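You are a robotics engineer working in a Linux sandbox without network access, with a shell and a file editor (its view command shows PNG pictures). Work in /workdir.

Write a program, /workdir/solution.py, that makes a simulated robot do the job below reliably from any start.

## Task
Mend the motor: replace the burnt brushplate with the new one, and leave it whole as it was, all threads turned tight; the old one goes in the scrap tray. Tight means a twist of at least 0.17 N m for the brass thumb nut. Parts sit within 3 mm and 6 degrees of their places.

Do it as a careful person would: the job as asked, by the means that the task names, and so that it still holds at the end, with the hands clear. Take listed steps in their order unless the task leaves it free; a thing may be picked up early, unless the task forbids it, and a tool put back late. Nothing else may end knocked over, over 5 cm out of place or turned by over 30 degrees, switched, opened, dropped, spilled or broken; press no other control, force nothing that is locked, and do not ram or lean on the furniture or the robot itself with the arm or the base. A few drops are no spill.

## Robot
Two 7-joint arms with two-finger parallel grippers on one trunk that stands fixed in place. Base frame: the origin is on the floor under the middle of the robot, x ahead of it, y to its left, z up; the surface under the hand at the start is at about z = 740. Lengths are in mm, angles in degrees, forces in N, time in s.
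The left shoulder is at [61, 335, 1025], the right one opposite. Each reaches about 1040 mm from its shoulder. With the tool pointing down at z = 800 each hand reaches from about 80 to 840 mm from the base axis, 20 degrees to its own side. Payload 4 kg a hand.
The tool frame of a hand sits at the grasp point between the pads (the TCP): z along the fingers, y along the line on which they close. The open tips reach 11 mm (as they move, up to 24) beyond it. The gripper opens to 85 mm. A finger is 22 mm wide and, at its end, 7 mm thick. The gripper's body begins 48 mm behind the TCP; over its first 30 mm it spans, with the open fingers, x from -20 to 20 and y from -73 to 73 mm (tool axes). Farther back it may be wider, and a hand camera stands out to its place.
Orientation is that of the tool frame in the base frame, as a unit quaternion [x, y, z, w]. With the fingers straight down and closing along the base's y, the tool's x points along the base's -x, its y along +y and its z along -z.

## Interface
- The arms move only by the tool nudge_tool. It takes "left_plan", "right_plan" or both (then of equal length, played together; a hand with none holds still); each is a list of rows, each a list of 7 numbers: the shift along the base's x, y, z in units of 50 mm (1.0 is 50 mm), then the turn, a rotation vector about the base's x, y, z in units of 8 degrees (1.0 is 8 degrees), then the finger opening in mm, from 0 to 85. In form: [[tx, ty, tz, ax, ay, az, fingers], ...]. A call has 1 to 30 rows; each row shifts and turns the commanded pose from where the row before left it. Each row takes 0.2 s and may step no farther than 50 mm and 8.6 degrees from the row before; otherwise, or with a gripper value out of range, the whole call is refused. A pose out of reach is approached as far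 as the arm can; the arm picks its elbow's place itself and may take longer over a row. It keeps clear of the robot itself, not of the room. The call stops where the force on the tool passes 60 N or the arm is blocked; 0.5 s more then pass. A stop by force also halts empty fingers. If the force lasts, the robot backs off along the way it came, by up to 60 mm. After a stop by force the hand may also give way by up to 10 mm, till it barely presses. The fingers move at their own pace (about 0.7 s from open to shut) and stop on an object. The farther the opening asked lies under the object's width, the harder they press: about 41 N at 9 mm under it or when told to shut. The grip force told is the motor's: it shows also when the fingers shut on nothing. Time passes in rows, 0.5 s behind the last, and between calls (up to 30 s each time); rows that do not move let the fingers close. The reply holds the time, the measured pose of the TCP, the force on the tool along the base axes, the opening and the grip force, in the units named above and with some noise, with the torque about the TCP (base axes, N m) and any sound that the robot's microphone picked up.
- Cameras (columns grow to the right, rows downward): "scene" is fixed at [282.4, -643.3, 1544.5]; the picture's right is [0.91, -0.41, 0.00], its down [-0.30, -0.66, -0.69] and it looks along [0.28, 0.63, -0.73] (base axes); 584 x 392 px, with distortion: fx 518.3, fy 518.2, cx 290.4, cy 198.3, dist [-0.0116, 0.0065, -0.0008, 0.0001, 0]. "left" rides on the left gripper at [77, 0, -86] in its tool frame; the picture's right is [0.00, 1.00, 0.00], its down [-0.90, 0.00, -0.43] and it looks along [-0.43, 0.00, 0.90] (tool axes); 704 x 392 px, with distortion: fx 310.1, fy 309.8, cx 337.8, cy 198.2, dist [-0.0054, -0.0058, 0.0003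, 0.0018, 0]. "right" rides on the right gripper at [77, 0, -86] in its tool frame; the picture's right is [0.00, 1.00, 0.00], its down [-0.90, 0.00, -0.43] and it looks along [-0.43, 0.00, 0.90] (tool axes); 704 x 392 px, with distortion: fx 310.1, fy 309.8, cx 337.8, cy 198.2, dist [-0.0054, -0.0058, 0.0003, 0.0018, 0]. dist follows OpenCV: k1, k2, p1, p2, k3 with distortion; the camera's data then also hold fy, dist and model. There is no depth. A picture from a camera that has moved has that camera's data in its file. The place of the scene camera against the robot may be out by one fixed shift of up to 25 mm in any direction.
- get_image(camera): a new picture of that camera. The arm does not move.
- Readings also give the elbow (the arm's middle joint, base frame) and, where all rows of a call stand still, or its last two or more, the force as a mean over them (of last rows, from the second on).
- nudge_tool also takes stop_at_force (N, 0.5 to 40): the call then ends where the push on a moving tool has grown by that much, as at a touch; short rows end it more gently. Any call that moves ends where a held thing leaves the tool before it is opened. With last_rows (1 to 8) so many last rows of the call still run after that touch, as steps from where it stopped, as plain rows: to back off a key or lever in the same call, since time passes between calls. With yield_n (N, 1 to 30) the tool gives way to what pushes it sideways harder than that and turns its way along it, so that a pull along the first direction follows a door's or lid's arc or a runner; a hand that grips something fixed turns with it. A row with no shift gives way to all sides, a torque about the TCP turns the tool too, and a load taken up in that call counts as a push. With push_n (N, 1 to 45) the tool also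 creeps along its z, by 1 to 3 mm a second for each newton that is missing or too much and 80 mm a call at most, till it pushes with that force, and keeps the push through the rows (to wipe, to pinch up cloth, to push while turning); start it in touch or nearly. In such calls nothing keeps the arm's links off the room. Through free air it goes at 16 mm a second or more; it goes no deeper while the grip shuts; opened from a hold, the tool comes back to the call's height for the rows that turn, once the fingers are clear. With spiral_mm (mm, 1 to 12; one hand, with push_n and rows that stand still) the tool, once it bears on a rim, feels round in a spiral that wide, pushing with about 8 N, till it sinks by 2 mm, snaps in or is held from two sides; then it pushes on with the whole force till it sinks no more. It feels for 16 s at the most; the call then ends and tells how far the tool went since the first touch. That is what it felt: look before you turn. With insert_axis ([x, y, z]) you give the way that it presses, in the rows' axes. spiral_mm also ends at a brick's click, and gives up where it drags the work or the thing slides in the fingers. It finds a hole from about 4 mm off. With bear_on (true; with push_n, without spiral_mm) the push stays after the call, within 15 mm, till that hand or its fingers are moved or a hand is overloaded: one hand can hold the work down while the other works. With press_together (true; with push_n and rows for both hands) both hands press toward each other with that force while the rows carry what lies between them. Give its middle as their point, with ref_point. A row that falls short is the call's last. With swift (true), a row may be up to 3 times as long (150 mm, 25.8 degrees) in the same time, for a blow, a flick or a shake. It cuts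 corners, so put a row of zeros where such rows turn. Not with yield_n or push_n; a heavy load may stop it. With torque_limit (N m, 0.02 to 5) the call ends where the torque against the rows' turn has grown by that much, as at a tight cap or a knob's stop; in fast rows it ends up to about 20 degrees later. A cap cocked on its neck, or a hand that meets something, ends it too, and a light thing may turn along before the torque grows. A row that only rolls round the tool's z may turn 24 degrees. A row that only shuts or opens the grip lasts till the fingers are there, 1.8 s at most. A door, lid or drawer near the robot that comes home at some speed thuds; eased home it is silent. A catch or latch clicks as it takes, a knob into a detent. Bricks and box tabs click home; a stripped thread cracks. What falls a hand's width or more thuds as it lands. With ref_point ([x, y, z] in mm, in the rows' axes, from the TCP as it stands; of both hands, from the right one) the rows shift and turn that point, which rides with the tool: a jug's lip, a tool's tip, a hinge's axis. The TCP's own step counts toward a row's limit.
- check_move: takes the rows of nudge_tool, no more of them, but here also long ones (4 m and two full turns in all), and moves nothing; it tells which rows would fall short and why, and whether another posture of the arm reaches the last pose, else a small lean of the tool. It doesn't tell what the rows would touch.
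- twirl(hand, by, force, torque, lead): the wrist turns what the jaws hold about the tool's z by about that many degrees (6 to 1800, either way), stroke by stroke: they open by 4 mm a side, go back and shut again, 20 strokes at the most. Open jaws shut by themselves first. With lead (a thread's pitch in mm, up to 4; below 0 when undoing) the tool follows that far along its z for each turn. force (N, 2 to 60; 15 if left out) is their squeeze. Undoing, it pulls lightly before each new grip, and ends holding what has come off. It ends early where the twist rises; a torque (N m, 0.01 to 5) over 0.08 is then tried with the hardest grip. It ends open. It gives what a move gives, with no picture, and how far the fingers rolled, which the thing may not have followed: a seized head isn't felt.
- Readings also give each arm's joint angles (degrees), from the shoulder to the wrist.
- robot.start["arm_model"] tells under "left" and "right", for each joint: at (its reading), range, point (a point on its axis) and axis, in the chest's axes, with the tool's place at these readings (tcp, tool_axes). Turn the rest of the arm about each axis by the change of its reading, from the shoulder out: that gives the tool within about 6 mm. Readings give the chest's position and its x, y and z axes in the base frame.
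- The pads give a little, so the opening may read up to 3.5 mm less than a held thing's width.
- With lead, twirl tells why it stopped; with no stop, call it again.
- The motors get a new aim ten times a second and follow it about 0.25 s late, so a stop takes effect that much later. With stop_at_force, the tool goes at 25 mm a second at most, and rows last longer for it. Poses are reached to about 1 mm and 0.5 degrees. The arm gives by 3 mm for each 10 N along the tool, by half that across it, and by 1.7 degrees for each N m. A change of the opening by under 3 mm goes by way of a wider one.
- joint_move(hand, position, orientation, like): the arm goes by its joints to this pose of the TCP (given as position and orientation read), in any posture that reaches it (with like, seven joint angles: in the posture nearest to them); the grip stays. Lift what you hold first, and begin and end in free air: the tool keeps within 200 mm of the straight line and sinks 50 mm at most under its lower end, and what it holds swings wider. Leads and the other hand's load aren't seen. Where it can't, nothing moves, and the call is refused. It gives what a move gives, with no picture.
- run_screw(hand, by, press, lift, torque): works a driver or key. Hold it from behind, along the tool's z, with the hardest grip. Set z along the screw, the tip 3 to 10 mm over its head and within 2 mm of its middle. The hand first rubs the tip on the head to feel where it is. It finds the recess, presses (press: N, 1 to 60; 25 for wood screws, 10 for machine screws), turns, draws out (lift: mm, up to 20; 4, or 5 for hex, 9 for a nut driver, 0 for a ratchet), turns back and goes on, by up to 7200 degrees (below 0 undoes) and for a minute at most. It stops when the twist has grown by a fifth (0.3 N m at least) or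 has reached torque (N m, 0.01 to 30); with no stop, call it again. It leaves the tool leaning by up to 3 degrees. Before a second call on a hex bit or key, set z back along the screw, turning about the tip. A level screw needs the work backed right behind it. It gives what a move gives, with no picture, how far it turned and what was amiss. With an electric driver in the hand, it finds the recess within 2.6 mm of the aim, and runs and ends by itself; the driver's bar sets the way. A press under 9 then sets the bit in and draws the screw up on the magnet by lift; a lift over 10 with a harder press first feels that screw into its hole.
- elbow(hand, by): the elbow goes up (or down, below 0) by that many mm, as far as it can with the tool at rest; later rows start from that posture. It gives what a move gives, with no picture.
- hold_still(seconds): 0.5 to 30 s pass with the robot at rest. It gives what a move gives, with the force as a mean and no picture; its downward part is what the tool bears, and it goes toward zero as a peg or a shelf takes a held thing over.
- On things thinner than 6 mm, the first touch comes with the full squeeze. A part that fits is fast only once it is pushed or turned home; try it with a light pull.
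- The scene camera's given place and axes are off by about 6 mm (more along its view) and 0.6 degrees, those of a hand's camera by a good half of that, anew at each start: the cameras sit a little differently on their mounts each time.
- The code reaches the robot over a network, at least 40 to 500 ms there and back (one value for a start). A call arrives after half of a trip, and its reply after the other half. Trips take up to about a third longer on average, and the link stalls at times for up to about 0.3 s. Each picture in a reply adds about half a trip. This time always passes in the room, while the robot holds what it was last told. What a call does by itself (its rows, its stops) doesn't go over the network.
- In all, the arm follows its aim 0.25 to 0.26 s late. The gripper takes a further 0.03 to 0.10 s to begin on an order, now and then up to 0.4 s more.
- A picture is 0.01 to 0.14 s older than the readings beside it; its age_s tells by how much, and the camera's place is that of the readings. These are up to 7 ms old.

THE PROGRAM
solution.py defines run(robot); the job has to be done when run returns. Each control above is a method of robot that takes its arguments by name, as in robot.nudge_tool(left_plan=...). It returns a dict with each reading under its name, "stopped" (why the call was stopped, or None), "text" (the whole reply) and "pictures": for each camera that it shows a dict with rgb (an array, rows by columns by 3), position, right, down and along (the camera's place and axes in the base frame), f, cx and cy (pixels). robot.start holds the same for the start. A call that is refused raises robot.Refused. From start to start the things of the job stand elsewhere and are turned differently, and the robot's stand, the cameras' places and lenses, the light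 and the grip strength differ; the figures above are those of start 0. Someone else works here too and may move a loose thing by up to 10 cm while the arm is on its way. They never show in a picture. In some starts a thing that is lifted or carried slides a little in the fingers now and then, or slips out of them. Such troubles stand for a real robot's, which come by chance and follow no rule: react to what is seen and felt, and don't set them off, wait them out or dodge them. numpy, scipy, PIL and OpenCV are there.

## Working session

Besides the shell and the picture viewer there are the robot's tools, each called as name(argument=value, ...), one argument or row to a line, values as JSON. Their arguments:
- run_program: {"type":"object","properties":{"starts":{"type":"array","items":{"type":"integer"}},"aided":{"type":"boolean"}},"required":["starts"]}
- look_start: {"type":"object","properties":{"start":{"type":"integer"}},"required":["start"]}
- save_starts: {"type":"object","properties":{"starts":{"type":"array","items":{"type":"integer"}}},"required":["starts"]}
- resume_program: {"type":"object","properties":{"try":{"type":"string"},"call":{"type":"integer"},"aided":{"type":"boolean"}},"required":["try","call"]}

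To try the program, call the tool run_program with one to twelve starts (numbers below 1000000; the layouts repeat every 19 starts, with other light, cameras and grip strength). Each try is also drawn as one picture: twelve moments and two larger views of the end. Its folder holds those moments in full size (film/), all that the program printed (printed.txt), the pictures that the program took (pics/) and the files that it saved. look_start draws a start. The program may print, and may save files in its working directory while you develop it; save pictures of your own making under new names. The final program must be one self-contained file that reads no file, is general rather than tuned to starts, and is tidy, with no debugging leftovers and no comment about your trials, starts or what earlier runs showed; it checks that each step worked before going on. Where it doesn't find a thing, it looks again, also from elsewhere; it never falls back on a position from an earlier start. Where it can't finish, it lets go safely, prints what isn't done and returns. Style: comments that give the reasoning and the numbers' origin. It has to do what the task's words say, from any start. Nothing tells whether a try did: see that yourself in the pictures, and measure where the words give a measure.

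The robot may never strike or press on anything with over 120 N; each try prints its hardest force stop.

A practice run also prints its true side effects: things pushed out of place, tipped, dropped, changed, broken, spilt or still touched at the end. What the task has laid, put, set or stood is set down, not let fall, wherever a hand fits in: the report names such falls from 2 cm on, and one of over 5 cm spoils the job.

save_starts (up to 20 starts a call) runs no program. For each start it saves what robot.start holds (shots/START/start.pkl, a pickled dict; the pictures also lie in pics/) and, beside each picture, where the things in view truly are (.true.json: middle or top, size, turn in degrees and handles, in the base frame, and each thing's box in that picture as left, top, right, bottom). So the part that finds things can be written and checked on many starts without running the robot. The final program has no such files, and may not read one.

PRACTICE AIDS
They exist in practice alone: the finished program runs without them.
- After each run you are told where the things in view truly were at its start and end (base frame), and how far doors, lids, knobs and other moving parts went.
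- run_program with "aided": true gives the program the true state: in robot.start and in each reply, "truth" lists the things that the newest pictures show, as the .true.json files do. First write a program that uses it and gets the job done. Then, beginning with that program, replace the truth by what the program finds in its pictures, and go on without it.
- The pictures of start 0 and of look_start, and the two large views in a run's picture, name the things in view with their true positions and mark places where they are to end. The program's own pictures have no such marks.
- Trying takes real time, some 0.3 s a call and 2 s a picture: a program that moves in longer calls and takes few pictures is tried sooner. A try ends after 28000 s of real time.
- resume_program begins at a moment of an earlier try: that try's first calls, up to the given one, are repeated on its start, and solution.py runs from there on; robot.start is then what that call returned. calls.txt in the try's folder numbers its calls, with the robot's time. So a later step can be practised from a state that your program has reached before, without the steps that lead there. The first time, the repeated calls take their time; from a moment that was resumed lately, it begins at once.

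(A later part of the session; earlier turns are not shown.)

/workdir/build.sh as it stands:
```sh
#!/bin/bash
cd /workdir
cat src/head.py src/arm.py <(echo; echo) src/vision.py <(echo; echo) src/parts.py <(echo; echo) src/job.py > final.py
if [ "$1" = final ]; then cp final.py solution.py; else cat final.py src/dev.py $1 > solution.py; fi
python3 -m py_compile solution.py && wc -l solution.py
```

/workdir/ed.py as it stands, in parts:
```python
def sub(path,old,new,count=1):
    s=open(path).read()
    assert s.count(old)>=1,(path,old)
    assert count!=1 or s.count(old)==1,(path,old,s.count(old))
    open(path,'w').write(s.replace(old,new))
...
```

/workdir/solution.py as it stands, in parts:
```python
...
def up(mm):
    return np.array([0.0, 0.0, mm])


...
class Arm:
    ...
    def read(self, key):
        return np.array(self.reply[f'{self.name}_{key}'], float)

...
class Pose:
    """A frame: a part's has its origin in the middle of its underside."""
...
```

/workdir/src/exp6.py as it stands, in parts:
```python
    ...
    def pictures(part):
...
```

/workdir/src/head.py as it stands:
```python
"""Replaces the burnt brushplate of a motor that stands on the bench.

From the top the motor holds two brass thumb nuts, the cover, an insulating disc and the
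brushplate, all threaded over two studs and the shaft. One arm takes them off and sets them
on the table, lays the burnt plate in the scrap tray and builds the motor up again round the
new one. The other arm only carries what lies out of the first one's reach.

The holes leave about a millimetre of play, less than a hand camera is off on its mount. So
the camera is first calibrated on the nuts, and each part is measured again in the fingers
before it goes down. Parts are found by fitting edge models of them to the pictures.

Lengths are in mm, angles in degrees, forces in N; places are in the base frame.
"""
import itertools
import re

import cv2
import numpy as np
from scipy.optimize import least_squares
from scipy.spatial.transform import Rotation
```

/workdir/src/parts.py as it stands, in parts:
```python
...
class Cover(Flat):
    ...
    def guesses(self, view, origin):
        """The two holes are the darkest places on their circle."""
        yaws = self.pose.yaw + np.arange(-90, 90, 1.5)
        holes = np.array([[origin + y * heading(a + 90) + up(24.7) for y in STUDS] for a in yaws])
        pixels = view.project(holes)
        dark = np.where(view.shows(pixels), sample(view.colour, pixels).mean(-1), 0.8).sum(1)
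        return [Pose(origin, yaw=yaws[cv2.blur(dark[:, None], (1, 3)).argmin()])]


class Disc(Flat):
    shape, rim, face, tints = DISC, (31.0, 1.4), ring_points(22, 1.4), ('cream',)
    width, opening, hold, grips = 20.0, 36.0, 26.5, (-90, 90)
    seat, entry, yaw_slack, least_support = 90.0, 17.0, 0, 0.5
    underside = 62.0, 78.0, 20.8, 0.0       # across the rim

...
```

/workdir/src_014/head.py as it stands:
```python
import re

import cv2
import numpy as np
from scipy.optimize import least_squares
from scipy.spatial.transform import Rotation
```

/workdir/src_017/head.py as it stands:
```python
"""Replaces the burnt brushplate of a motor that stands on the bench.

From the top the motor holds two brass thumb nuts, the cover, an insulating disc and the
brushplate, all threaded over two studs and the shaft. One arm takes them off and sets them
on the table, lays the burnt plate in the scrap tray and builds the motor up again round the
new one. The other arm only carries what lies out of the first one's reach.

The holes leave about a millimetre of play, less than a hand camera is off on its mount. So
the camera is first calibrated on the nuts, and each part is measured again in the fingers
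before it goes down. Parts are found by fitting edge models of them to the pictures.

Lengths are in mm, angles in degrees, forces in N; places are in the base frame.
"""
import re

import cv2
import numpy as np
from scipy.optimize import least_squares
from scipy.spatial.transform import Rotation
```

```bash
cd /workdir; cat src/arm.py
```

```text
# --------------------------------------------------------------------------- arms

class Trouble(Exception):
    """A step did not work; the message says what was seen or felt."""


def wrap(angle, period=360.0):
    return (angle + period / 2) % period - period / 2


def heading(degrees):
    return np.array([np.cos(np.radians(degrees)), np.sin(np.radians(degrees)), 0.0])


def bearing(vector):
    return np.degrees(np.arctan2(vector[1], vector[0]))


def up(mm):
    return np.array([0.0, 0.0, mm])


def at_height(point, z):
    return np.array([point[0], point[1], z], float)


def flat_distance(a, b):
    return float(np.hypot(a[0] - b[0], a[1] - b[1]))


FINGERS_DOWN = Rotation.from_quat([0, 1, 0, 0])


def attitude(yaw, pitch=0.0, roll=0.0):
    """Tool orientation. At yaw 0 the camera is on the robot's side of the hand;
    a positive pitch leans the fingertips away from the camera."""
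    return Rotation.from_euler('ZYX', [yaw, -pitch, roll], degrees=True) * FINGERS_DOWN


def leaning(tilt, direction):
    """The turn that tips the vertical towards a heading."""
    return Rotation.from_rotvec(tilt * heading(direction + 90), degrees=True)


def angles_of(orientation):
    return (orientation * FINGERS_DOWN.inv()).as_euler('ZYX', degrees=True) * [1, -1, 1]


def angles_near(orientation, yaw):
    """The same with the yaw counted on through whole turns, to lie near the given one."""
    angles = angles_of(orientation)
    angles[0] = yaw + wrap(angles[0] - yaw)
    return angles


def tip_reach(opening):
    """How far the fingertips stand out beyond the TCP (felt on a flat surface)."""
    return float(np.interp(opening, [12, 25, 31, 50, 68, 85], [24.3, 23.8, 23.1, 20.9, 16.7, 10.6]))


class Arm:
    """One arm, steered by absolute poses. Rows count from the commanded pose, which each move
    misses by a new small error. Correcting a single miss would only carry it into the next
    move, so the commanded pose is tracked here and drawn towards the readings by degrees."""

    WRIST = 309.5       # wrist centre behind the TCP (arm model)
    SPAN = 728.0        # shoulder to wrist centre: 735 at full stretch, less a margin
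    POSTURE = (14, 12, -25, 80, 5, 89, 145)     # elbow up, forearm inwards, fingers down
    FAST_MISS, SLOW_MISS = 1.4, 0.4     # scatter of the readings after a free and a feeling move

    def __init__(self, robot, name):
        self.robot, self.name = robot, name
        self.side = 1 if name == 'left' else -1
        self.shoulder = np.array([60.0, 335.0 * self.side, 1025.0])
        self.reply = robot.start
        self.opening = 85.0
        self.aim, self.doubt = self.position, self.FAST_MISS ** 2
        self.angles = angles_near(self.orientation, self.wound_yaw())
        self.model, self.stuck = robot.start['arm_model'][name], False
        self.shifts, self.mount_fix, self.calibrated = [], np.zeros(6), False
        self.load = None        # the part between the fingers

    def read(self, key):
        return np.array(self.reply[f'{self.name}_{key}'], float)

    @property
    def position(self):
        return self.read('position')

    @property
    def orientation(self):
        return Rotation.from_quat(self.read('orientation'))

    @property
    def gap(self):
        return float(self.read('finger_gap'))

    @property
    def yaw(self):
        return self.angles[0]

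    def carried(self, part):
        """The pose of the held part."""
        return Pose(self.position, self.orientation) * part.held

    def spare_reach(self, point, angles=(0.0,)):
        wrist = point - self.WRIST * attitude(*angles).apply([0, 0, 1])
        return self.SPAN - np.linalg.norm(wrist - self.shoulder)

    def within_reach(self, point):
        """The point, drawn in towards the shoulder as far as an upright hand needs it."""
        rise = point[2] + self.WRIST - self.shoulder[2]
        most = np.sqrt(self.SPAN ** 2 - rise ** 2)
        out = np.array(point, float) - at_height(self.shoulder, point[2])
        return point - out * max(0.0, 1 - most / np.linalg.norm(out))

    def wound_yaw(self):
        """The hand's yaw as the last joint tells it, which reads about 170 at the arm's bearing."""
        return bearing(self.aim - self.shoulder) + self.side * (170 - self.read('joint angles')[6])

    def yaw_range(self, point):
        """Yaws that keep the last joint inside its +-175 degrees; the elbow gives way near the ends."""
        ends = bearing(point - self.shoulder) + self.side * np.array([6.0, 328.0])
        return ends.min(), ends.max()

    def unwound(self, yaw, point):
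        """The same heading as a yaw inside the wrist's range, or None."""
        low, high = self.yaw_range(point)
        yaw = low + (yaw - low) % 360
        return yaw if yaw <= high else None

    def easy_yaw(self, point):
        """The yaw nearest to 'camera towards the robot' that the wrist allows."""
        return float(np.clip(0.0, *self.yaw_range(point)))

    def adopt_reading(self):
        self.aim, self.angles, self.doubt = self.position, angles_near(self.orientation, self.yaw), 1.0

    def track(self, scatter):
        """A Kalman step; `doubt` is the variance of the tracked pose, and grows with each move."""
        self.doubt += 0.15 ** 2
        gain = self.doubt / (self.doubt + scatter ** 2)
        self.aim, self.doubt = self.aim + gain * (self.position - self.aim), self.doubt * (1 - gain)

    def plan(self, poses):
        """The rows that go through these (position, angles, opening) poses."""
        rows = []
        for (p0, a0, _), (p1, a1, opening) in zip([(self.aim, self.angles, None)] + poses, poses):
            turn = (attitude(*a1) * attitude(*a0).inv()).as_rotvec(degrees=True)
            rows.append([float(x) for x in (*np.round((p1 - p0) / 50, 9), *np.round(turn / 8, 9), opening)])
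        return {self.name + '_plan': rows}

    def play(self, poses, **options):
        """Goes through the poses, one a row. Returns why it stopped early, or None."""
        for first in range(0, len(poses), 30):
            batch = poses[first:first + 30]
            path = [(self.aim, self.angles, self.opening)] + batch
            self.reply = self.robot.nudge_tool(**self.plan(batch), **options)
            stopped = self.reply['stopped']
            row = re.search(r'row (\d+)', stopped or '')
            last = min(int(row.group(1)), len(batch)) if row else len(batch)
            self.aim, self.angles, self.opening = path[last]
            if not stopped:
                continue
            # The reply tells where the commanded pose is left: on the row's line, or at the reading.
            step = self.aim - path[last - 1][0]
            if "row's line" in stopped and step.any():
                self.aim = self.aim + step * ((self.position - self.aim) @ step) / (step @ step)
            else:
                self.adopt_reading()
            return stopped.split(';')[0]
        return None

    def line(self, to=None, yaw=None, pitch=0.0, roll=0.0, opening=None, step=45.0):
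        """Poses of a straight move; without a yaw the orientation stays."""
        to = self.aim if to is None else np.array(to, float)
        angles = self.angles if yaw is None else np.array([yaw, pitch, roll], float)
        count = int(np.ceil(max(1.0, np.linalg.norm(to - self.aim) / step,
                                np.abs(angles - self.angles).sum() / 8.4)))
        return [(self.aim + (to - self.aim) * k, self.angles + (angles - self.angles) * k,
                 self.opening if opening is None else opening) for k in np.arange(1, count + 1) / count]

    def can_go(self, points, angles):
        poses = [(point, angles, self.opening) for point in points]
        return 'fall short' not in self.robot.check_move(**self.plan(poses))['text']

    def go(self, to=None, yaw=None, pitch=0.0, roll=0.0, opening=None, step=45.0):
        """A move through free air, checked against the readings."""
        poses = self.line(to, yaw, pitch, roll, opening, step)
        goal, angles, opening = poses[-1]
        for _ in range(3):
            stopped = self.play(poses + poses[-1:])
            if stopped:
                raise Trouble(f'{self.name} arm {stopped}')
            askew = np.degrees((self.orientation * attitude(*angles).inv()).magnitude())
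            if np.linalg.norm(self.position - goal) < 5 * self.FAST_MISS and askew < 2:
                self.track(self.FAST_MISS)
                return
            self.rest(2)
            self.adopt_reading()
            if np.linalg.norm(self.read('wrist_force')) > 10:
                raise Trouble(f'{self.name} arm meets something at {np.round(self.position)}')
            poses = self.line(goal, *angles, opening, step)
        self.stuck = True
        raise Trouble(f'{self.name} arm does not reach {np.round(goal)}')

    def is_contorted(self):
        """With the shoulder turned over backwards, the first joint runs into its end on the way
        inwards. After leaning, the wrist may come back flipped: the last joint is then half a turn out."""
        first, second = self.read('joint angles')[:2]
        return self.stuck or abs(first) > 100 or second < -5 or abs(self.yaw - self.wound_yaw()) > 60

    def tool_at(self, joints):
        """The tool's pose at these joint angles, by the arm model."""
        model = self.model
        tool = Pose(model['tcp'], Rotation.from_matrix(np.transpose(model['tool_axes'])))
        for point, axis, change in list(zip(model['point'], model['axis'], joints - model['at']))[::-1]:
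            turn = Rotation.from_rotvec(np.multiply(axis, change), degrees=True)
            tool = Pose(point - turn.apply(point), turn) * tool
        return Pose(self.reply['chest position'], Rotation.from_matrix(np.transpose(self.reply['chest axes']))) * tool

    def unwind(self):
        """Goes into the usual posture. A flipped wrist follows the upper joints, and turns over
        while it is nearly straight. The steps are small, since wide swings would be refused."""
        now, usual = self.read('joint angles'), self.POSTURE
        turn_over = [[*usual[:4], *now[4:]], [*usual[:4], now[4], -10, now[6]], [*usual[:5], 10, usual[6]]]
        way = np.array([now, *(turn_over if now[5] < 0 else []), usual])
        for a, b in zip(way, way[1:]):
            for joints in np.linspace(a, b, int(np.abs(b - a).max() / 45) + 2)[1:]:
                tool = self.tool_at(joints)
                self.reply = self.robot.joint_move(hand=self.name, position=tool.origin.tolist(),
                                                   orientation=tool.turn.as_quat().tolist(), like=joints.tolist())
                self.adopt_reading()
        self.angles, self.stuck = angles_near(self.orientation, self.wound_yaw()), False

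    def rest(self, rows=2, opening=None):
        """Stands still; the reply's force is then a mean."""
        self.play([(self.aim, self.angles, self.opening if opening is None else opening)] * rows)

    def feel(self, to, force, step=2.0):
        """A slow straight move that ends at a touch. Tells whether there was one."""
        stopped = self.play(self.line(to, step=step), stop_at_force=force)
        if stopped and 'force' not in stopped:
            raise Trouble(f'{self.name} arm {stopped}')
        if np.linalg.norm(self.read('wrist_force')) < 2.5:      # more would bend the arm
            self.track(self.SLOW_MISS)
        return bool(stopped)

    def twirl(self, by, torque):
        """Turns a nut with the hardest grip, and ends open. Tells whether the torque was reached."""
        self.reply = self.robot.twirl(hand=self.name, by=by, force=40, torque=torque, lead=float(np.sign(by)) * PITCH)
        self.adopt_reading()
        self.opening = self.gap
        return 'rose to the torque' in self.reply['text']

    def view(self, picture):
        """A picture of this hand's camera, in the frame of the arm's readings. The camera's
        given place differs from these by a fixed shift, which each picture measures anew."""
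        self.shifts.append(self.position - tool_by_camera(picture).origin)
        return View(picture, self.gap, np.mean(self.shifts, axis=0), self.mount_fix)

    def look(self):
        return self.view(self.robot.get_image(camera=self.name)['pictures'][self.name])

    def calibrate(self, views, sightings, marks, pose):
        """Fits the camera's mount to the pixels at which the same marks, of a part at a known
        height, were seen with the hand at several yaws. Returns the part's pose."""
        shift = np.mean(self.shifts, axis=0)
        views = [View(view.source, None, shift) for view in views]
        # The mount is good to about 3 mm and 0.4 degrees, a mark to about 0.2 pixels.
        prior = 0.2 / np.array([3, 3, 5, 0.4, 0.4, 0.4])

        def misfit(x):
            place = pose.nudged([x[6], x[7], 0, 0, 0, x[8]])
            for view in views:
                view.correct(x[:6])
            gaps = [view.project(place(marks)) - pixels for view, pixels in zip(views, sightings)]
            return np.concatenate([x[:6] * prior, np.ravel(gaps)])

        best = least_squares(misfit, least_squares(misfit, np.zeros(9)).x, loss='soft_l1', f_scale=0.5)
        if np.percentile(np.abs(best.fun[6:]), 80) > 1.0:
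            raise Trouble(f'the pictures of the {self.name} camera disagree')
        self.mount_fix, self.calibrated = best.x[:6], True
        return pose.nudged([best.x[6], best.x[7], 0, 0, 0, best.x[8]])
```

```bash
cd /workdir; cat src/vision.py; cat src/dev.py
```

```text
# ------------------------------------------------------------------------- vision

LEVEL, UPSIDE_DOWN = Rotation.identity(), Rotation.from_euler('y', 180, degrees=True)


class Pose:
    """A frame: a part's has its origin in the middle of its underside."""

    def __init__(self, origin, turn=None, yaw=0.0):
        self.origin = np.array(origin, float)
        self.turn = Rotation.from_euler('z', yaw, degrees=True) if turn is None else turn

    def __call__(self, points):
        return self.turn.apply(points) + self.origin

    def __mul__(self, other):
        return Pose(self(other.origin), self.turn * other.turn)

    def inverse(self):
        return Pose(-self.turn.inv().apply(self.origin), self.turn.inv())

    def nudged(self, step):
        """Shifted (mm) and turned about its origin (degrees), along the base's axes."""
        return Pose(self.origin + step[:3], Rotation.from_rotvec(step[3:], degrees=True) * self.turn)

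    @property
    def axis(self):
        return self.turn.apply([0, 0, 1])

    @property
    def tilt(self):
        return float(np.degrees(np.arccos(np.clip(self.axis[2], -1, 1))))

    @property
    def yaw(self):
        return float(wrap(bearing(self.turn.apply([0, 1, 0])) - 90))


class Shape:
    """A part as the edges that it shows: upright cylinders (x, y, radius, bottom, top),
    which also hide what is behind them, holes (x, y, radius, z) and straight lines."""

    def __init__(self, drums, holes=(), lines=()):
        self.drums, self.holes, self.lines = list(drums), list(holes), list(lines)
        self.radius = max(np.hypot(x, y) + r for x, y, r, _, _ in self.drums)
        self.height = max([drum[4] for drum in self.drums] + [end[2] for line in self.lines for end in line])

    def edges(self, eye):
        """Points and directions of the edges that an eye (in the part's frame) can see."""
        points, directions = [], []
        circles = self.holes + [(x, y, r, z) for x, y, r, *ends in self.drums for z in ends]
        for x, y, r, z in circles:
            a = np.linspace(0, 2 * np.pi, int(20 + 1.6 * r), endpoint=False)
            points.append(np.column_stack([x + r * np.cos(a), y + r * np.sin(a), z + 0 * a]))
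            directions.append(np.column_stack([-np.sin(a), np.cos(a), 0 * a]))
        lines = list(self.lines)
        for x, y, r, bottom, top in self.drums:
            aside = np.degrees(np.arccos(min(1.0, r / flat_distance(eye, (x, y)))))
            for sign in (-1, 1):
                limb = r * heading(bearing(eye - [x, y, 0]) + sign * aside) + [x, y, 0]
                lines.append((limb + up(bottom), limb + up(top)))
        for a, b in np.array(lines, float):
            count = int(np.linalg.norm(b - a) / 2.5)
            points.append(a + np.outer((np.arange(count) + 0.5) / max(count, 1), b - a))
            directions.append(np.tile((b - a) / np.linalg.norm(b - a), (count, 1)))
        points, directions = np.vstack(points), np.vstack(directions)
        seen = ~self.hides(points, eye)
        return points[seen], directions[seen]

    def hides(self, points, eye, margin=-0.3):
        """Which points have one of the cylinders between them and the eye."""
        hidden = np.zeros(len(points), bool)
        ray = eye - points
        rise = np.where(np.abs(ray[:, 2]) < 1e-6, 1e-6, ray[:, 2])
        for x, y, r, bottom, top in self.drums:
            ends = np.sort([(z - points[:, 2]) / rise for z in (bottom - margin, top + margin)], axis=0)
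            first, last = np.clip(ends, 0, 1)
            out = points[:, :2] - [x, y]
            nearest = np.clip(-(out * ray[:, :2]).sum(1) / (ray[:, :2] ** 2).sum(1), first, last)
            hidden |= (last > first) & (np.hypot(*(out + nearest[:, None] * ray[:, :2]).T) < r + margin)
        return hidden


def best_fit(fits):
    """Of (pose, support) pairs, the one with the most support."""
    return max(fits, key=lambda found: found[1], default=(None, 0.0))


def sample(image, pixels):
    pixels = pixels.astype(np.float32)
    return cv2.remap(image, pixels[..., 0], pixels[..., 1], cv2.INTER_LINEAR)


def camera_axes(picture):
    return np.array([picture[key] for key in ('right', 'down', 'along')], float)


def tool_by_camera(picture):
    """The tool frame that a hand camera's given place implies (mount data from the manual)."""
    axes = np.array([[0, -0.903, -0.43], [1, 0, 0], [0, -0.43, 0.903]]) @ camera_axes(picture)
    return Pose(picture['position'] - np.array([77, 0, -86]) @ axes, Rotation.from_matrix(axes.T))


class View:
    """A picture with its camera. For a hand camera, `gap` is the finger opening, `shift` takes
    the given place into the frame of the arm's readings, and `fix` corrects the mount: place
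    (mm) and axes (degrees), along the camera's own axes."""

    def __init__(self, picture, gap=None, shift=np.zeros(3), fix=np.zeros(6)):
        self.source, self.picture = picture, dict(picture, position=picture['position'] + shift)
        self.given = camera_axes(picture)
        self.correct(fix)
        rgb = np.asarray(picture['rgb'], np.float32)
        # The grey table fills most of the upper half: it gives the white balance.
        upper = rgb[:len(rgb) * 3 // 5].reshape(-1, 3)
        upper = upper[upper.sum(1) >= np.percentile(upper.sum(1), 40)]
        self.colour = cv2.GaussianBlur(rgb / np.median(upper, axis=0), (0, 0), 0.7)
        self.slopes = [cv2.Sobel(self.colour, cv2.CV_32F, dx, 1 - dx, scale=1 / 8) for dx in (1, 0)]
        self.usable = np.zeros(rgb.shape[:2], np.uint8)
        self.usable[3:-3, 3:-3] = 1
        if gap is not None:
            self.blank_fingers(gap)

    def correct(self, fix):
        self.eye = self.picture['position'] + fix[:3] @ self.given
        self.axes = Rotation.from_rotvec(fix[3:], degrees=True).as_matrix() @ self.given

    def project(self, points):
        p = self.picture
        q = (points - self.eye) @ self.axes.T
        depth = np.maximum(q[..., 2], 1.0)
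        x, y = np.clip(q[..., 0] / depth, -2, 2), np.clip(q[..., 1] / depth, -2, 2)
        k1, k2, p1, p2, k3 = p.get('dist', np.zeros(5))
        r2 = x * x + y * y
        radial = 1 + r2 * (k1 + r2 * (k2 + r2 * k3))
        u = x * radial + 2 * p1 * x * y + p2 * (r2 + 2 * x * x)
        v = y * radial + 2 * p2 * x * y + p1 * (r2 + 2 * y * y)
        return np.stack([p['f'] * u + p['cx'], p.get('fy', p['f']) * v + p['cy']], axis=-1)

    def blank_fingers(self, gap):
        """Each finger is a pad (22 mm wide, 7 thick) on a linkage that widens upwards."""
        self.tool = tool_by_camera(self.picture)
        tip, inner = tip_reach(gap), gap / 2
        pad = [(x, y, z) for x in (-11.5, 11.5) for y, z in
               ((inner, tip), (inner + 8, tip), (inner, tip - 60), (inner + 16, tip - 20), (inner + 16, tip - 60))]
        link = [(x, y, z) for x in (-16, 16) for y, z in
                ((inner + 3, tip - 38), (inner + 27, tip - 40), (inner + 3, -60), (70, -48), (70, -70))]
        for side in (-1, 1):
            for corners in (pad, link):
                pixels = self.project(self.tool(np.array(corners) * [1, side, 1]))
                hull = cv2.convexHull(np.round(pixels).astype(np.int32))
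                cv2.fillConvexPoly(self.usable, hull, 0)
                cv2.polylines(self.usable, [hull], True, 0, 5)

    def shows(self, pixels):
        return sample(self.usable, pixels) > 0

    def outline(self, shape, pose, others=()):
        """A shape's visible edge points: in its own frame, as pixels, and their normals."""
        points, directions = shape.edges(pose.inverse()(self.eye))
        pixels = self.project(pose(points))
        along = self.project(pose(points + 0.1 * directions)) - pixels
        normals = along[:, ::-1] * [1, -1] / np.maximum(np.hypot(*along.T), 1e-9)[:, None]
        seen = self.shows(pixels[None])[0]
        for other, place in others:
            back = place.inverse()
            seen &= ~other.hides(back(pose(points)), back(self.eye), margin=1.0)
        return points[seen], pixels[seen], normals[seen]

    def colours(self, points):
        """Colours at the points that the picture shows."""
        pixels = self.project(np.reshape(points, (1, -1, 3)))
        return sample(self.colour, pixels)[self.shows(pixels)]

    def plan(self, centre, span, cell=1.0, lean=LEVEL):
        """A square of a plane through `centre`: its points, their colours, and which show."""
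        steps = np.arange(-span, span + cell / 2, cell)
        points = np.stack(np.meshgrid(steps, steps, indexing='ij'), -1) @ lean.as_matrix().T[:2] + centre
        pixels = self.project(points)
        return points, sample(self.colour, pixels), self.shows(pixels)

    def snap(self, pixels, normals, reach):
        """For each point the offset along its normal to the best edge, and its weight."""
        offsets = np.arange(-reach - 1, reach + 1.01, 0.5)
        sx, sy = (sample(slope, pixels[:, None] + offsets[:, None] * normals[:, None]) for slope in self.slopes)
        across = ((sx * normals[:, :1, None] + sy * normals[:, 1:, None]) ** 2).mean(-1)
        square = (across / ((sx * sx + sy * sy).mean(-1) + 1e-12))[:, 1:-1]    # 1 where the edge runs as expected
        before, here, after = np.sqrt([across[:, :-2], across[:, 1:-1], across[:, 2:]])
        merit = np.sqrt(here) * square * ((here >= before) & (here > after)) * np.exp(-(offsets[1:-1] / reach) ** 2)
        best = np.arange(len(pixels)), merit.argmax(1)
        bend = np.minimum(before[best] - 2 * here[best] + after[best], -1e-9)
        offset = offsets[1:-1][best[1]] + np.clip(0.25 * (before[best] - after[best]) / bend, -0.5, 0.5)
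        clear = np.clip((here[best] - FAINT) / (CLEAR - FAINT), 0, 1)
        return offset, (merit[best] > 0) * clear * np.clip((square[best] - 0.6) / 0.3, 0, 1)

    def matches(self, shape, pose, others=()):
        """For each visible edge point, from 0 to 1, how clearly an edge shows within a pixel of it."""
        points, pixels, normals = self.outline(shape, pose, others)
        if len(points) < 25:
            return np.zeros(25)
        offset, weight = self.snap(pixels, normals, 2)
        return np.sqrt(weight) * (np.abs(offset) < 1.0)

    def fit(self, shape, pose, slack, others=(), reaches=(5, 3, 2, 2)):
        """The fitted pose and its support: the share of its edge points that were found."""
        pose = fit_edges([self], shape, pose, slack, others, reaches)
        return pose, float(self.matches(shape, pose, others).mean())

    def ring_scores(self, centre, span, radius, cell, lean):
        """The points of a plane near `centre`, and how well a circle of this radius shows round each."""
        points, colour, shown = self.plan(centre, span + radius + 3 * cell, cell, lean)
        colour = cv2.GaussianBlur(colour, (0, 0), 0.8)
        gx, gy = np.gradient(colour, axis=(0, 1))
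        xx, yy, xy = (gx * gx).mean(-1), (gy * gy).mean(-1), (gx * gy).mean(-1)
        scale = cv2.erode(shown.astype(np.uint8), np.ones((5, 5))) / (xx + yy + (2 * FAINT) ** 2)
        x, y = np.mgrid[(slice(-int(radius / cell) - 3, int(radius / cell) + 4),) * 2]
        ring, twice = np.exp(-(np.hypot(x, y) - radius / cell) ** 2 / 1.5), 2 * np.arctan2(y, x)
        return points, (cv2.filter2D(((xx - yy) * scale).astype(np.float32), -1, ring * np.cos(twice))
                        + cv2.filter2D((2 * xy * scale).astype(np.float32), -1, ring * np.sin(twice))) / ring.sum()

    def patches(self, centre, span, tint, least, cell=2.0, bridge=3):
        """Points of each patch of a colour, of at least that many square mm, on a level plane.
        Gaps of less than `bridge` cells count as part of it."""
        points, colour, shown = self.plan(centre, span, cell)
        mask = (has_tint(colour, tint) & shown).astype(np.uint8)
        mask = cv2.morphologyEx(mask, cv2.MORPH_CLOSE, np.ones((bridge, bridge)))
        count, labels, stats, _ = cv2.connectedComponentsWithStats(mask)
        return [points[labels == k] for k in range(1, count) if stats[k, cv2.CC_STAT_AREA] * cell ** 2 >= least]


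def find_circles(views, centre, span, radius, count=6, cell=1.0, lean=LEVEL):
    """(middle, score) of the circles of this radius that show best on a plane, near `centre`."""
    points, scores = zip(*(view.ring_scores(centre, span, radius, cell, lean) for view in views))
    # A view counts the less, the more nearly edge-on it sees the plane.
    facing = [max(0.01, lean.apply(up(1)) @ (view.eye - centre) / np.linalg.norm(view.eye - centre)) for view in views]
    points, score = points[0], np.average(scores, axis=0, weights=np.square(facing))
    peaks = ((score == cv2.dilate(score, np.ones((7, 7)))) & (score > 0.15)
             & (np.linalg.norm(points - centre, axis=-1) <= span))
    return sorted(zip(points[peaks], score[peaks]), key=lambda peak: -peak[1])[:count]


def fit_edges(views, shape, pose, slack, others, reaches):
    """Moves a pose till the shape's edges lie on the pictures'. `slack` tells how far it is likely
    to be off: x, y, z in mm, then the turns about them in degrees. In each round the edges are
    looked for up to one of the `reaches` (pixels) away. `others` are shapes that may hide it."""
    slack, step = np.array(slack, float), np.zeros(6)
    for reach in reaches:
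        stiffness, pull = np.eye(6), -step
        for view in views:
            points, pixels, normals = view.outline(shape, pose.nudged(step * slack), others)
            if len(points) < 25:
                continue
            offset, weight = view.snap(pixels, normals, reach)
            # Points far from their edge may have caught another one, so they count less.
            weight = np.sqrt(weight / (1 + (offset / (0.3 * reach)) ** 2))
            moved = [view.project(pose.nudged((step + 0.01 * k) * slack)(points)) - pixels for k in np.eye(6)]
            slopes = (np.array(moved) * normals).sum(-1).T * weight[:, None] / 0.01
            stiffness, pull = stiffness + slopes.T @ slopes, pull + slopes.T @ (offset * weight)
        step = step + np.linalg.solve(stiffness, pull)
    return pose.nudged(step * slack)


FAINT, CLEAR = 0.006, 0.035     # colour slopes (table greys a pixel) of its mottling and of a clear edge

# Ranges of red/green, blue/green and brightness, the table being (1, 1, 1).
TINTS = {'red': ((2.1, 99), (0.55, 1.6), (0.15, 9)), 'orange': ((1.42, 2.1), (0, 0.82), (0.2, 9)),
         'brass': ((1.02, 1.47), (0, 0.66), (0.12, 9)), 'blue': ((0, 0.82), (1.14, 9), (0.12, 9)),
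         'cream': ((0.95, 1.15), (0.78, 1.02), (0.95, 9)), 'grey': ((0.85, 1.15), (0.86, 1.22), (0.4, 9)),
         'black': ((0.7, 1.5), (0.6, 1.4), (0, 0.48)), 'glare': ((0.8, 1.3), (0, 1.2), (1.15, 9)),
         'pink': ((1.28, 99), (0.76, 1.6), (0.15, 9))}


def has_tint(colour, tint):
    green = np.maximum(colour[..., 1], 1e-3)
    measures = colour[..., 0] / green, colour[..., 2] / green, colour.mean(-1)
    return np.all([(low <= m) & (m <= high) for m, (low, high) in zip(measures, TINTS[tint])], axis=0)


# ======================= practice harness (not part of the final program)
import pickle, sys, functools, traceback
np.set_printoptions(suppress=True, precision=1, linewidth=200)
LOG = open('log.txt', 'w', buffering=1)
DEV = dict(job=None, n=0, calls=0, t=0, truth=None, depth=0, last=None)
def log(*a): print(f"[{DEV['calls']:3} {DEV['t']:6.1f}]", ' ' * DEV['depth'], *a, file=LOG)
KEY = {'nut': 13, 'cover': 19.5, 'disc': 5, 'new': 7.5, 'burnt': 7.5}
def truth_of(part, pose):
    key = [k for k in KEY if k in part.name][0]
    c = [t for t in DEV['truth'] or [] if key in t['name'] and 'centre' in t]
    if not c or pose is None: return f'{part.name}: est {None if pose is None else pose.origin} {pose and round(pose.yaw, 1)} {pose and round(pose.tilt, 1)} truth {[(t["centre"], t["yaw"], t["tilt"]) for t in c]}'
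    mid = pose(up(KEY[key])); t = min(c, key=lambda t: np.linalg.norm(mid - t['centre']))
    return f"{part.name}: err {mid - t['centre']} yaw {0 if key in ('nut',) else wrap(pose.yaw - t['yaw'] - 90):.1f} tilt {pose.tilt:.1f} | true {t['centre']} {t['yaw']} {t['tilt']}"
class Spy:
    def __init__(s, robot): s.r = robot; s.start = robot.start; s.Refused = robot.Refused; s.state = robot.start
    def __getattr__(s, name):
        def call(**k):
            DEV['calls'] += 1
            o = getattr(s.r, name)(**k)
            job = DEV['job']
            if name == 'get_image':
                arm = [a for a in job.arms if a.name == k['camera']]
                DEV['truth'] = o.get('truth'); DEV['n'] += 1
                p = dict(o['pictures'][k['camera']]); p['png'] = cv2.imencode('.png', p.pop('rgb'))[1]
                fr = [f.name for f in traceback.extract_stack() if f.name not in ('look', 'call', 'wrapped', '<lambda>', '<genexpr>')]
                pickle.dump(dict(pictures={k['camera']: p}, truth=o.get('truth'), state={a: b for a, b in arm[0].reply.items() if a not in ('pictures', 'truth', 'arm_model')},
                                 fix=arm[0].mount_fix, shift=np.mean(arm[0].shifts, 0), table=job.table, motor=job.motor and (job.motor.origin, job.motor.yaw),
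                                 tray=job.tray and (job.tray.origin, job.tray.yaw),
                                 parts=[(q.name, q.pose and (q.pose.origin, q.pose.turn.as_quat()), q.held and (q.held.origin, q.held.turn.as_quat())) for q in job.parts]),
                            open(f"p{DEV['calls']:03}_{fr[-1]}.pkl", 'wb'))
                log('picture', fr[-1])
            elif name != 'check_move':
                DEV['t'] = o['time']; h = 'left' if 'left_plan' in k or k.get('hand') == 'left' else 'right'
                arm = job.arms[h == 'right']
                if name == 'joint_move': log(o['text'].replace(chr(10), ' | ')[:600])
                goal = arm.aim + 50 * np.array(k[h + '_plan'])[:, :3].sum(0) if h + '_plan' in k else arm.aim
                e = angles_of(Rotation.from_quat(o[h + '_orientation']))
                extra = [l for l in o['text'].split('\n') if not l.startswith(('left_', 'right_', 'chest', 'time', 'left joints', 'right joints'))]
                log(name[:5], h[0], len(k.get(h + '_plan', [])), {a: b for a, b in k.items() if 'plan' not in a} or '', np.array(o[h + '_position']), 'd', np.array(o[h + '_position']) - goal, e, 'F', o[h + '_wrist_force'], 'T', o[h + '_ft_torque'], 'gap', o[h + '_finger_gap'], o[h + '_grip_force'], 'J7', np.round(o[h + '_joint angles'][3:]), *[x.split('; the comm')[0] for x in extra])
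            return o
        return call
def trace(name, after=None):
    f = getattr(Job, name)
    @functools.wraps(f)
    def wrapped(self, *a, **k):
        part = [x for x in a if isinstance(x, Part)]
        log('>', name, *[x.name for x in part]); DEV['depth'] += 1
        try:
            r = f(self, *a, **k)
        except Exception as t:
            if DEV['last'] is not t: log('TROUBLE', t if isinstance(t, Trouble) else traceback.format_exc())
            DEV['last'] = t
            raise
        finally:
            DEV['depth'] -= 1
        if after: log('<', name, after(self, a, part[0] if part else None, r))
        return r
    setattr(Job, name, wrapped)
for n in 'grip lift take set_down thread undo screw_on run_down tighten free_hand let_go release scrap install remove note_way_round find_missing'.split(): trace(n)
trace('survey', lambda j, a, p, r: f'merit {r[1]:.2f} ' + truth_of(p, r[0]))
for n in ('take_aslant','stand_up','rescue','turn_over'):
    if hasattr(Job, n): trace(n)
trace('find_motor', lambda j, a, p, r: (j.motor.origin, j.motor.yaw))
trace('measure_motor', lambda j, a, p, r: (np.round(j.motor.origin, 2).tolist(), round(j.motor.yaw, 2), np.round(j.worker.mount_fix, 2).tolist(), j.worker.name))
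trace('calibrate_on', lambda j, a, p, r: (np.round(a[0].mount_fix, 2).tolist(), truth_of(p, p.pose)))
trace('list_parts', lambda j, a, p, r: (j.new.pose.origin, j.new.lost, j.tray and j.tray.origin))
for n in ('confirm', 'hunt'): trace(n, lambda j, a, p, r: truth_of(p, p.pose))
trace('measure_hold', lambda j, a, p, r: f"held {p.held.origin} {angles_of(p.held.turn)} " + truth_of(p, a[0].carried(p)))
trace('feel_height', lambda j, a, p, r: round(r - a[1][2], 2))
trace('lean_over', lambda j, a, p, r: (a[0].name, a[1:], r))
trace('check_tray', lambda j, a, p, r: (j.tray.origin, [t.get('top') for t in DEV['truth'] or [] if 'tray' in t['name']]))
def audit(job):
    """With the aid: how much farther each nut turns under the hardest twist."""
    def yaw(nut):
        job.worker.look()
        t = min((t for t in DEV['truth'] if 'nut' in t['name']), key=lambda t: flat_distance(t['centre'], nut.home.origin))
        return t['yaw']
    for nut in job.nuts:
        if not nut.is_home(): continue
        job.grip_on_stud(nut, sum(job.stroke_ends(nut)) / 2 + 60)
        a = yaw(nut); job.worker.twirl(90, 1.0); b = yaw(nut)
        job.release(job.worker, nut, nut.home)
        print('AUDIT', nut.name, 'turned on by', wrap(a - b))
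    job.stand_back(job.worker)
def run(robot):
    job = DEV['job'] = Job(Spy(robot)); job.run()
    print('calls', DEV['calls'], 'pictures', DEV['n'], 'time', DEV['t'])
    if robot.start.get('truth') and job.worker:
        try: audit(job)
        except Exception as e: print('audit failed', e)
```

```bash
cd /workdir; ls runs | tail -30; d=$(ls -d runs/034* | head -20); echo $d; grep -n "TROUBLE\|< survey\|< hunt\|cover" runs/034*34/log.txt 2>/dev/null | cut -c1-220 | head -60
```

```text
031_start57
031_start59
031_start63
031_start88
032_start0
032_start1
032_start3
032_start5
032_start6
032_start8
033_start0
033_start1
033_start10
033_start15
033_start2
033_start3
033_start6
033_start8
034_start0
034_start1
034_start10
034_start103
034_start21
034_start34
034_start4
034_start49
034_start6
034_start87
034_start88
034_start97
runs/034_start0 runs/034_start1 runs/034_start10 runs/034_start103 runs/034_start21 runs/034_start34 runs/034_start4 runs/034_start49 runs/034_start6 runs/034_start87 runs/034_start88 runs/034_start97
131:[ 99  274.4]  > remove cover
132:[ 99  274.4]   > take cover
136:[102  280.9]    > confirm cover
138:[103  280.9]    < confirm cover: err [0.2 0.3 0.5] yaw 0.3 tilt 0.0 | true [535.0, 50.0, 831.0] -90.0 0
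139:[103  280.9]    > grip cover
145:[108  287.4]    > lift cover
148:[110  290.2]   > set_down cover
150:[111  293.5]    > measure_hold cover
152:[112  293.5]    < measure_hold held [-1.3  0.1 49.1] [-90.8   0.3   0.2] cover: err [ 0.7 -0.4 -0.5] yaw 0.0 tilt 0.1 | true [476.0, -150.0, 881.0] 0.0 0
156:[115  299.6]    > release cover
161:[119  304.1]   > confirm cover
163:[120  304.1]   < confirm cover: err [-0.   0.3  0.5] yaw 0.0 tilt 0.0 | true [475.0, -150.0, 759.0] 0.0 0
254:[175  379.5]     TROUBLE right arm stopped in row 6 (right hand): the held thing left the tool
270:[186  395.2]    < survey merit 2.22 new brushplate: err [0.7 0.  1.8] yaw 0.3 tilt 0.3 | true [424.0, 195.0, 747.0] 116.0 0
271:[186  395.2]   < hunt new brushplate: err [0.7 0.  1.8] yaw 0.3 tilt 0.3 | true [424.0, 195.0, 747.0] 116.0 0
339:[229  478.1]  > install cover
340:[229  478.1]   > take cover
344:[232  483.7]    > confirm cover
346:[233  483.7]    < confirm cover: err [0.  0.5 0.5] yaw 0.1 tilt 0.0 | true [475.0, -150.0, 759.0] 0.0 0
347:[233  483.7]    > grip cover
353:[238  490.8]    > lift cover
355:[239  492.4]     TROUBLE the cover has slipped out of the fingers
361:[242  496.0]   > hunt cover
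364:[244  497.2]    > survey cover
372:[251  509.1]    < survey merit 1.41 cover: err [0.6 0.4 0.8] yaw -179.5 tilt 0.2 | true [476.0, -157.0, 759.0] -5.0 0
373:[251  509.1]   < hunt cover: err [0.6 0.4 0.8] yaw -179.5 tilt 0.2 | true [476.0, -157.0, 759.0] -5.0 0
374:[251  509.1]  > install cover
375:[251  509.1]   > take cover
378:[253  531.1]    > confirm cover
380:[254  531.1]    < confirm cover: err [0.7 0.3 0.5] yaw -179.4 tilt 0.0 | true [476.0, -157.0, 759.0] -5.0 0
381:[254  531.1]    > grip cover
389:[261  540.7]    > lift cover
392:[263  543.8]   > thread cover
395:[265  551.6]    > measure_hold cover
397:[266  551.6]    < measure_hold held [ 0.2 -0.1 48.8] [89.9  0.   0.1] cover: err [-0.3  0.4 -0.2] yaw -179.6 tilt 0.2 | true [534.0, 51.0, 880.0] 90.0 0
401:[269  557.5]   > release cover
406:[273  561.5]   > confirm cover
408:[274  561.5]   < confirm cover: err [ 0.2 -0.7  0.5] yaw -179.7 tilt 0.0 | true [535.0, 51.0, 831.0] 90.0 0
```

```bash
cd /workdir; python3 - <<'E'
from ed import *
sub('src/parts.py', '''        return [Pose(origin, yaw=yaws[cv2.blur(dark[:, None], (1, 3)).argmin()])]
''', '''        return [Pose(origin, yaw=yaws[cv2.blur(dark[:, None], (1, 3)).argmin()])]

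    def tumbled(self, views, planes, span, others):
        """It looks the same after half a turn, so it is taken to have turned the shorter way."""
        pose, merit = super().tumbled(views, planes, span, others)
        ways = [pose * Pose(up(0), yaw=turn) for turn in (0, 180) if pose]
        return min(ways, key=lambda way: (way.turn * self.pose.turn.inv()).magnitude(), default=None), merit
''')
sub('src/head.py', '''new one. The other arm only carries what lies out of the first one's reach.
''', '''new one. The other arm only helps with what lies out of the first one's reach.
''')
sub('src/head.py', '''before it goes down. Parts are found by fitting edge models of them to the pictures.
''', '''before it goes down. Parts are found by fitting edge models of them to the pictures.

Each step is checked by sight or by touch, and begun again if it did not work. A part that has
been moved or has slipped out is looked for, taken as it lies and set upright again first.
''')
E
./build.sh final; awk 'length>120' solution.py | wc -l; grep -n -i "start\b\|trial\|earlier\|debug\|truth\|practice\|open(" solution.py
python3 - <<'E'
import ast,re
s=open('/workdir/solution.py').read()
t=ast.parse(s)
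names=set()
for n in ast.walk(t):
    if isinstance(n,(ast.FunctionDef,ast.ClassDef)): names.add(n.name)
for n in t.body:
    if isinstance(n,ast.Assign):
        for x in ast.walk(n.targets[0]):
            if isinstance(x,ast.Name): names.add(x.id)
for c in t.body:
    if isinstance(c,ast.ClassDef):
        for n in c.body:
            if isinstance(n,ast.Assign):
                for x in ast.walk(n.targets[0]):
                    if isinstance(x,ast.Name): names.add(x.id)
uses={}
for n in ast.walk(t):
    if isinstance(n,ast.Name) and isinstance(n.ctx,ast.Load): uses[n.id]=1
    if isinstance(n,ast.Attribute) and isinstance(n.ctx,ast.Load): uses[n.attr]=1
print([n for n in names if n not in uses])
# unused locals/args
for f in ast.walk(t):
    if isinstance(f,ast.FunctionDef):
        st={x.id for x in ast.walk(f) if isinstance(x,ast.Name) and isinstance(x.ctx,ast.Store)}|{a.arg for a in f.args.args}
        ld={x.id for x in ast.walk(f) if isinstance(x,ast.Name) and isinstance(x.ctx,ast.Load)}
        u=st-ld-{'_','self'}
        if u: print(f.name,u)
E
```

```text
1788 solution.py
0
100:        self.reply = robot.start
104:        self.model, self.stuck = robot.start['arm_model'][name], False
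859:        self.views = [arm.view(robot.start['pictures'][arm.name]) for arm in self.arms]
860:        self.scene = View(robot.start['pictures']['scene'])
['__mul__', '__call__']
guesses {'view'}
```

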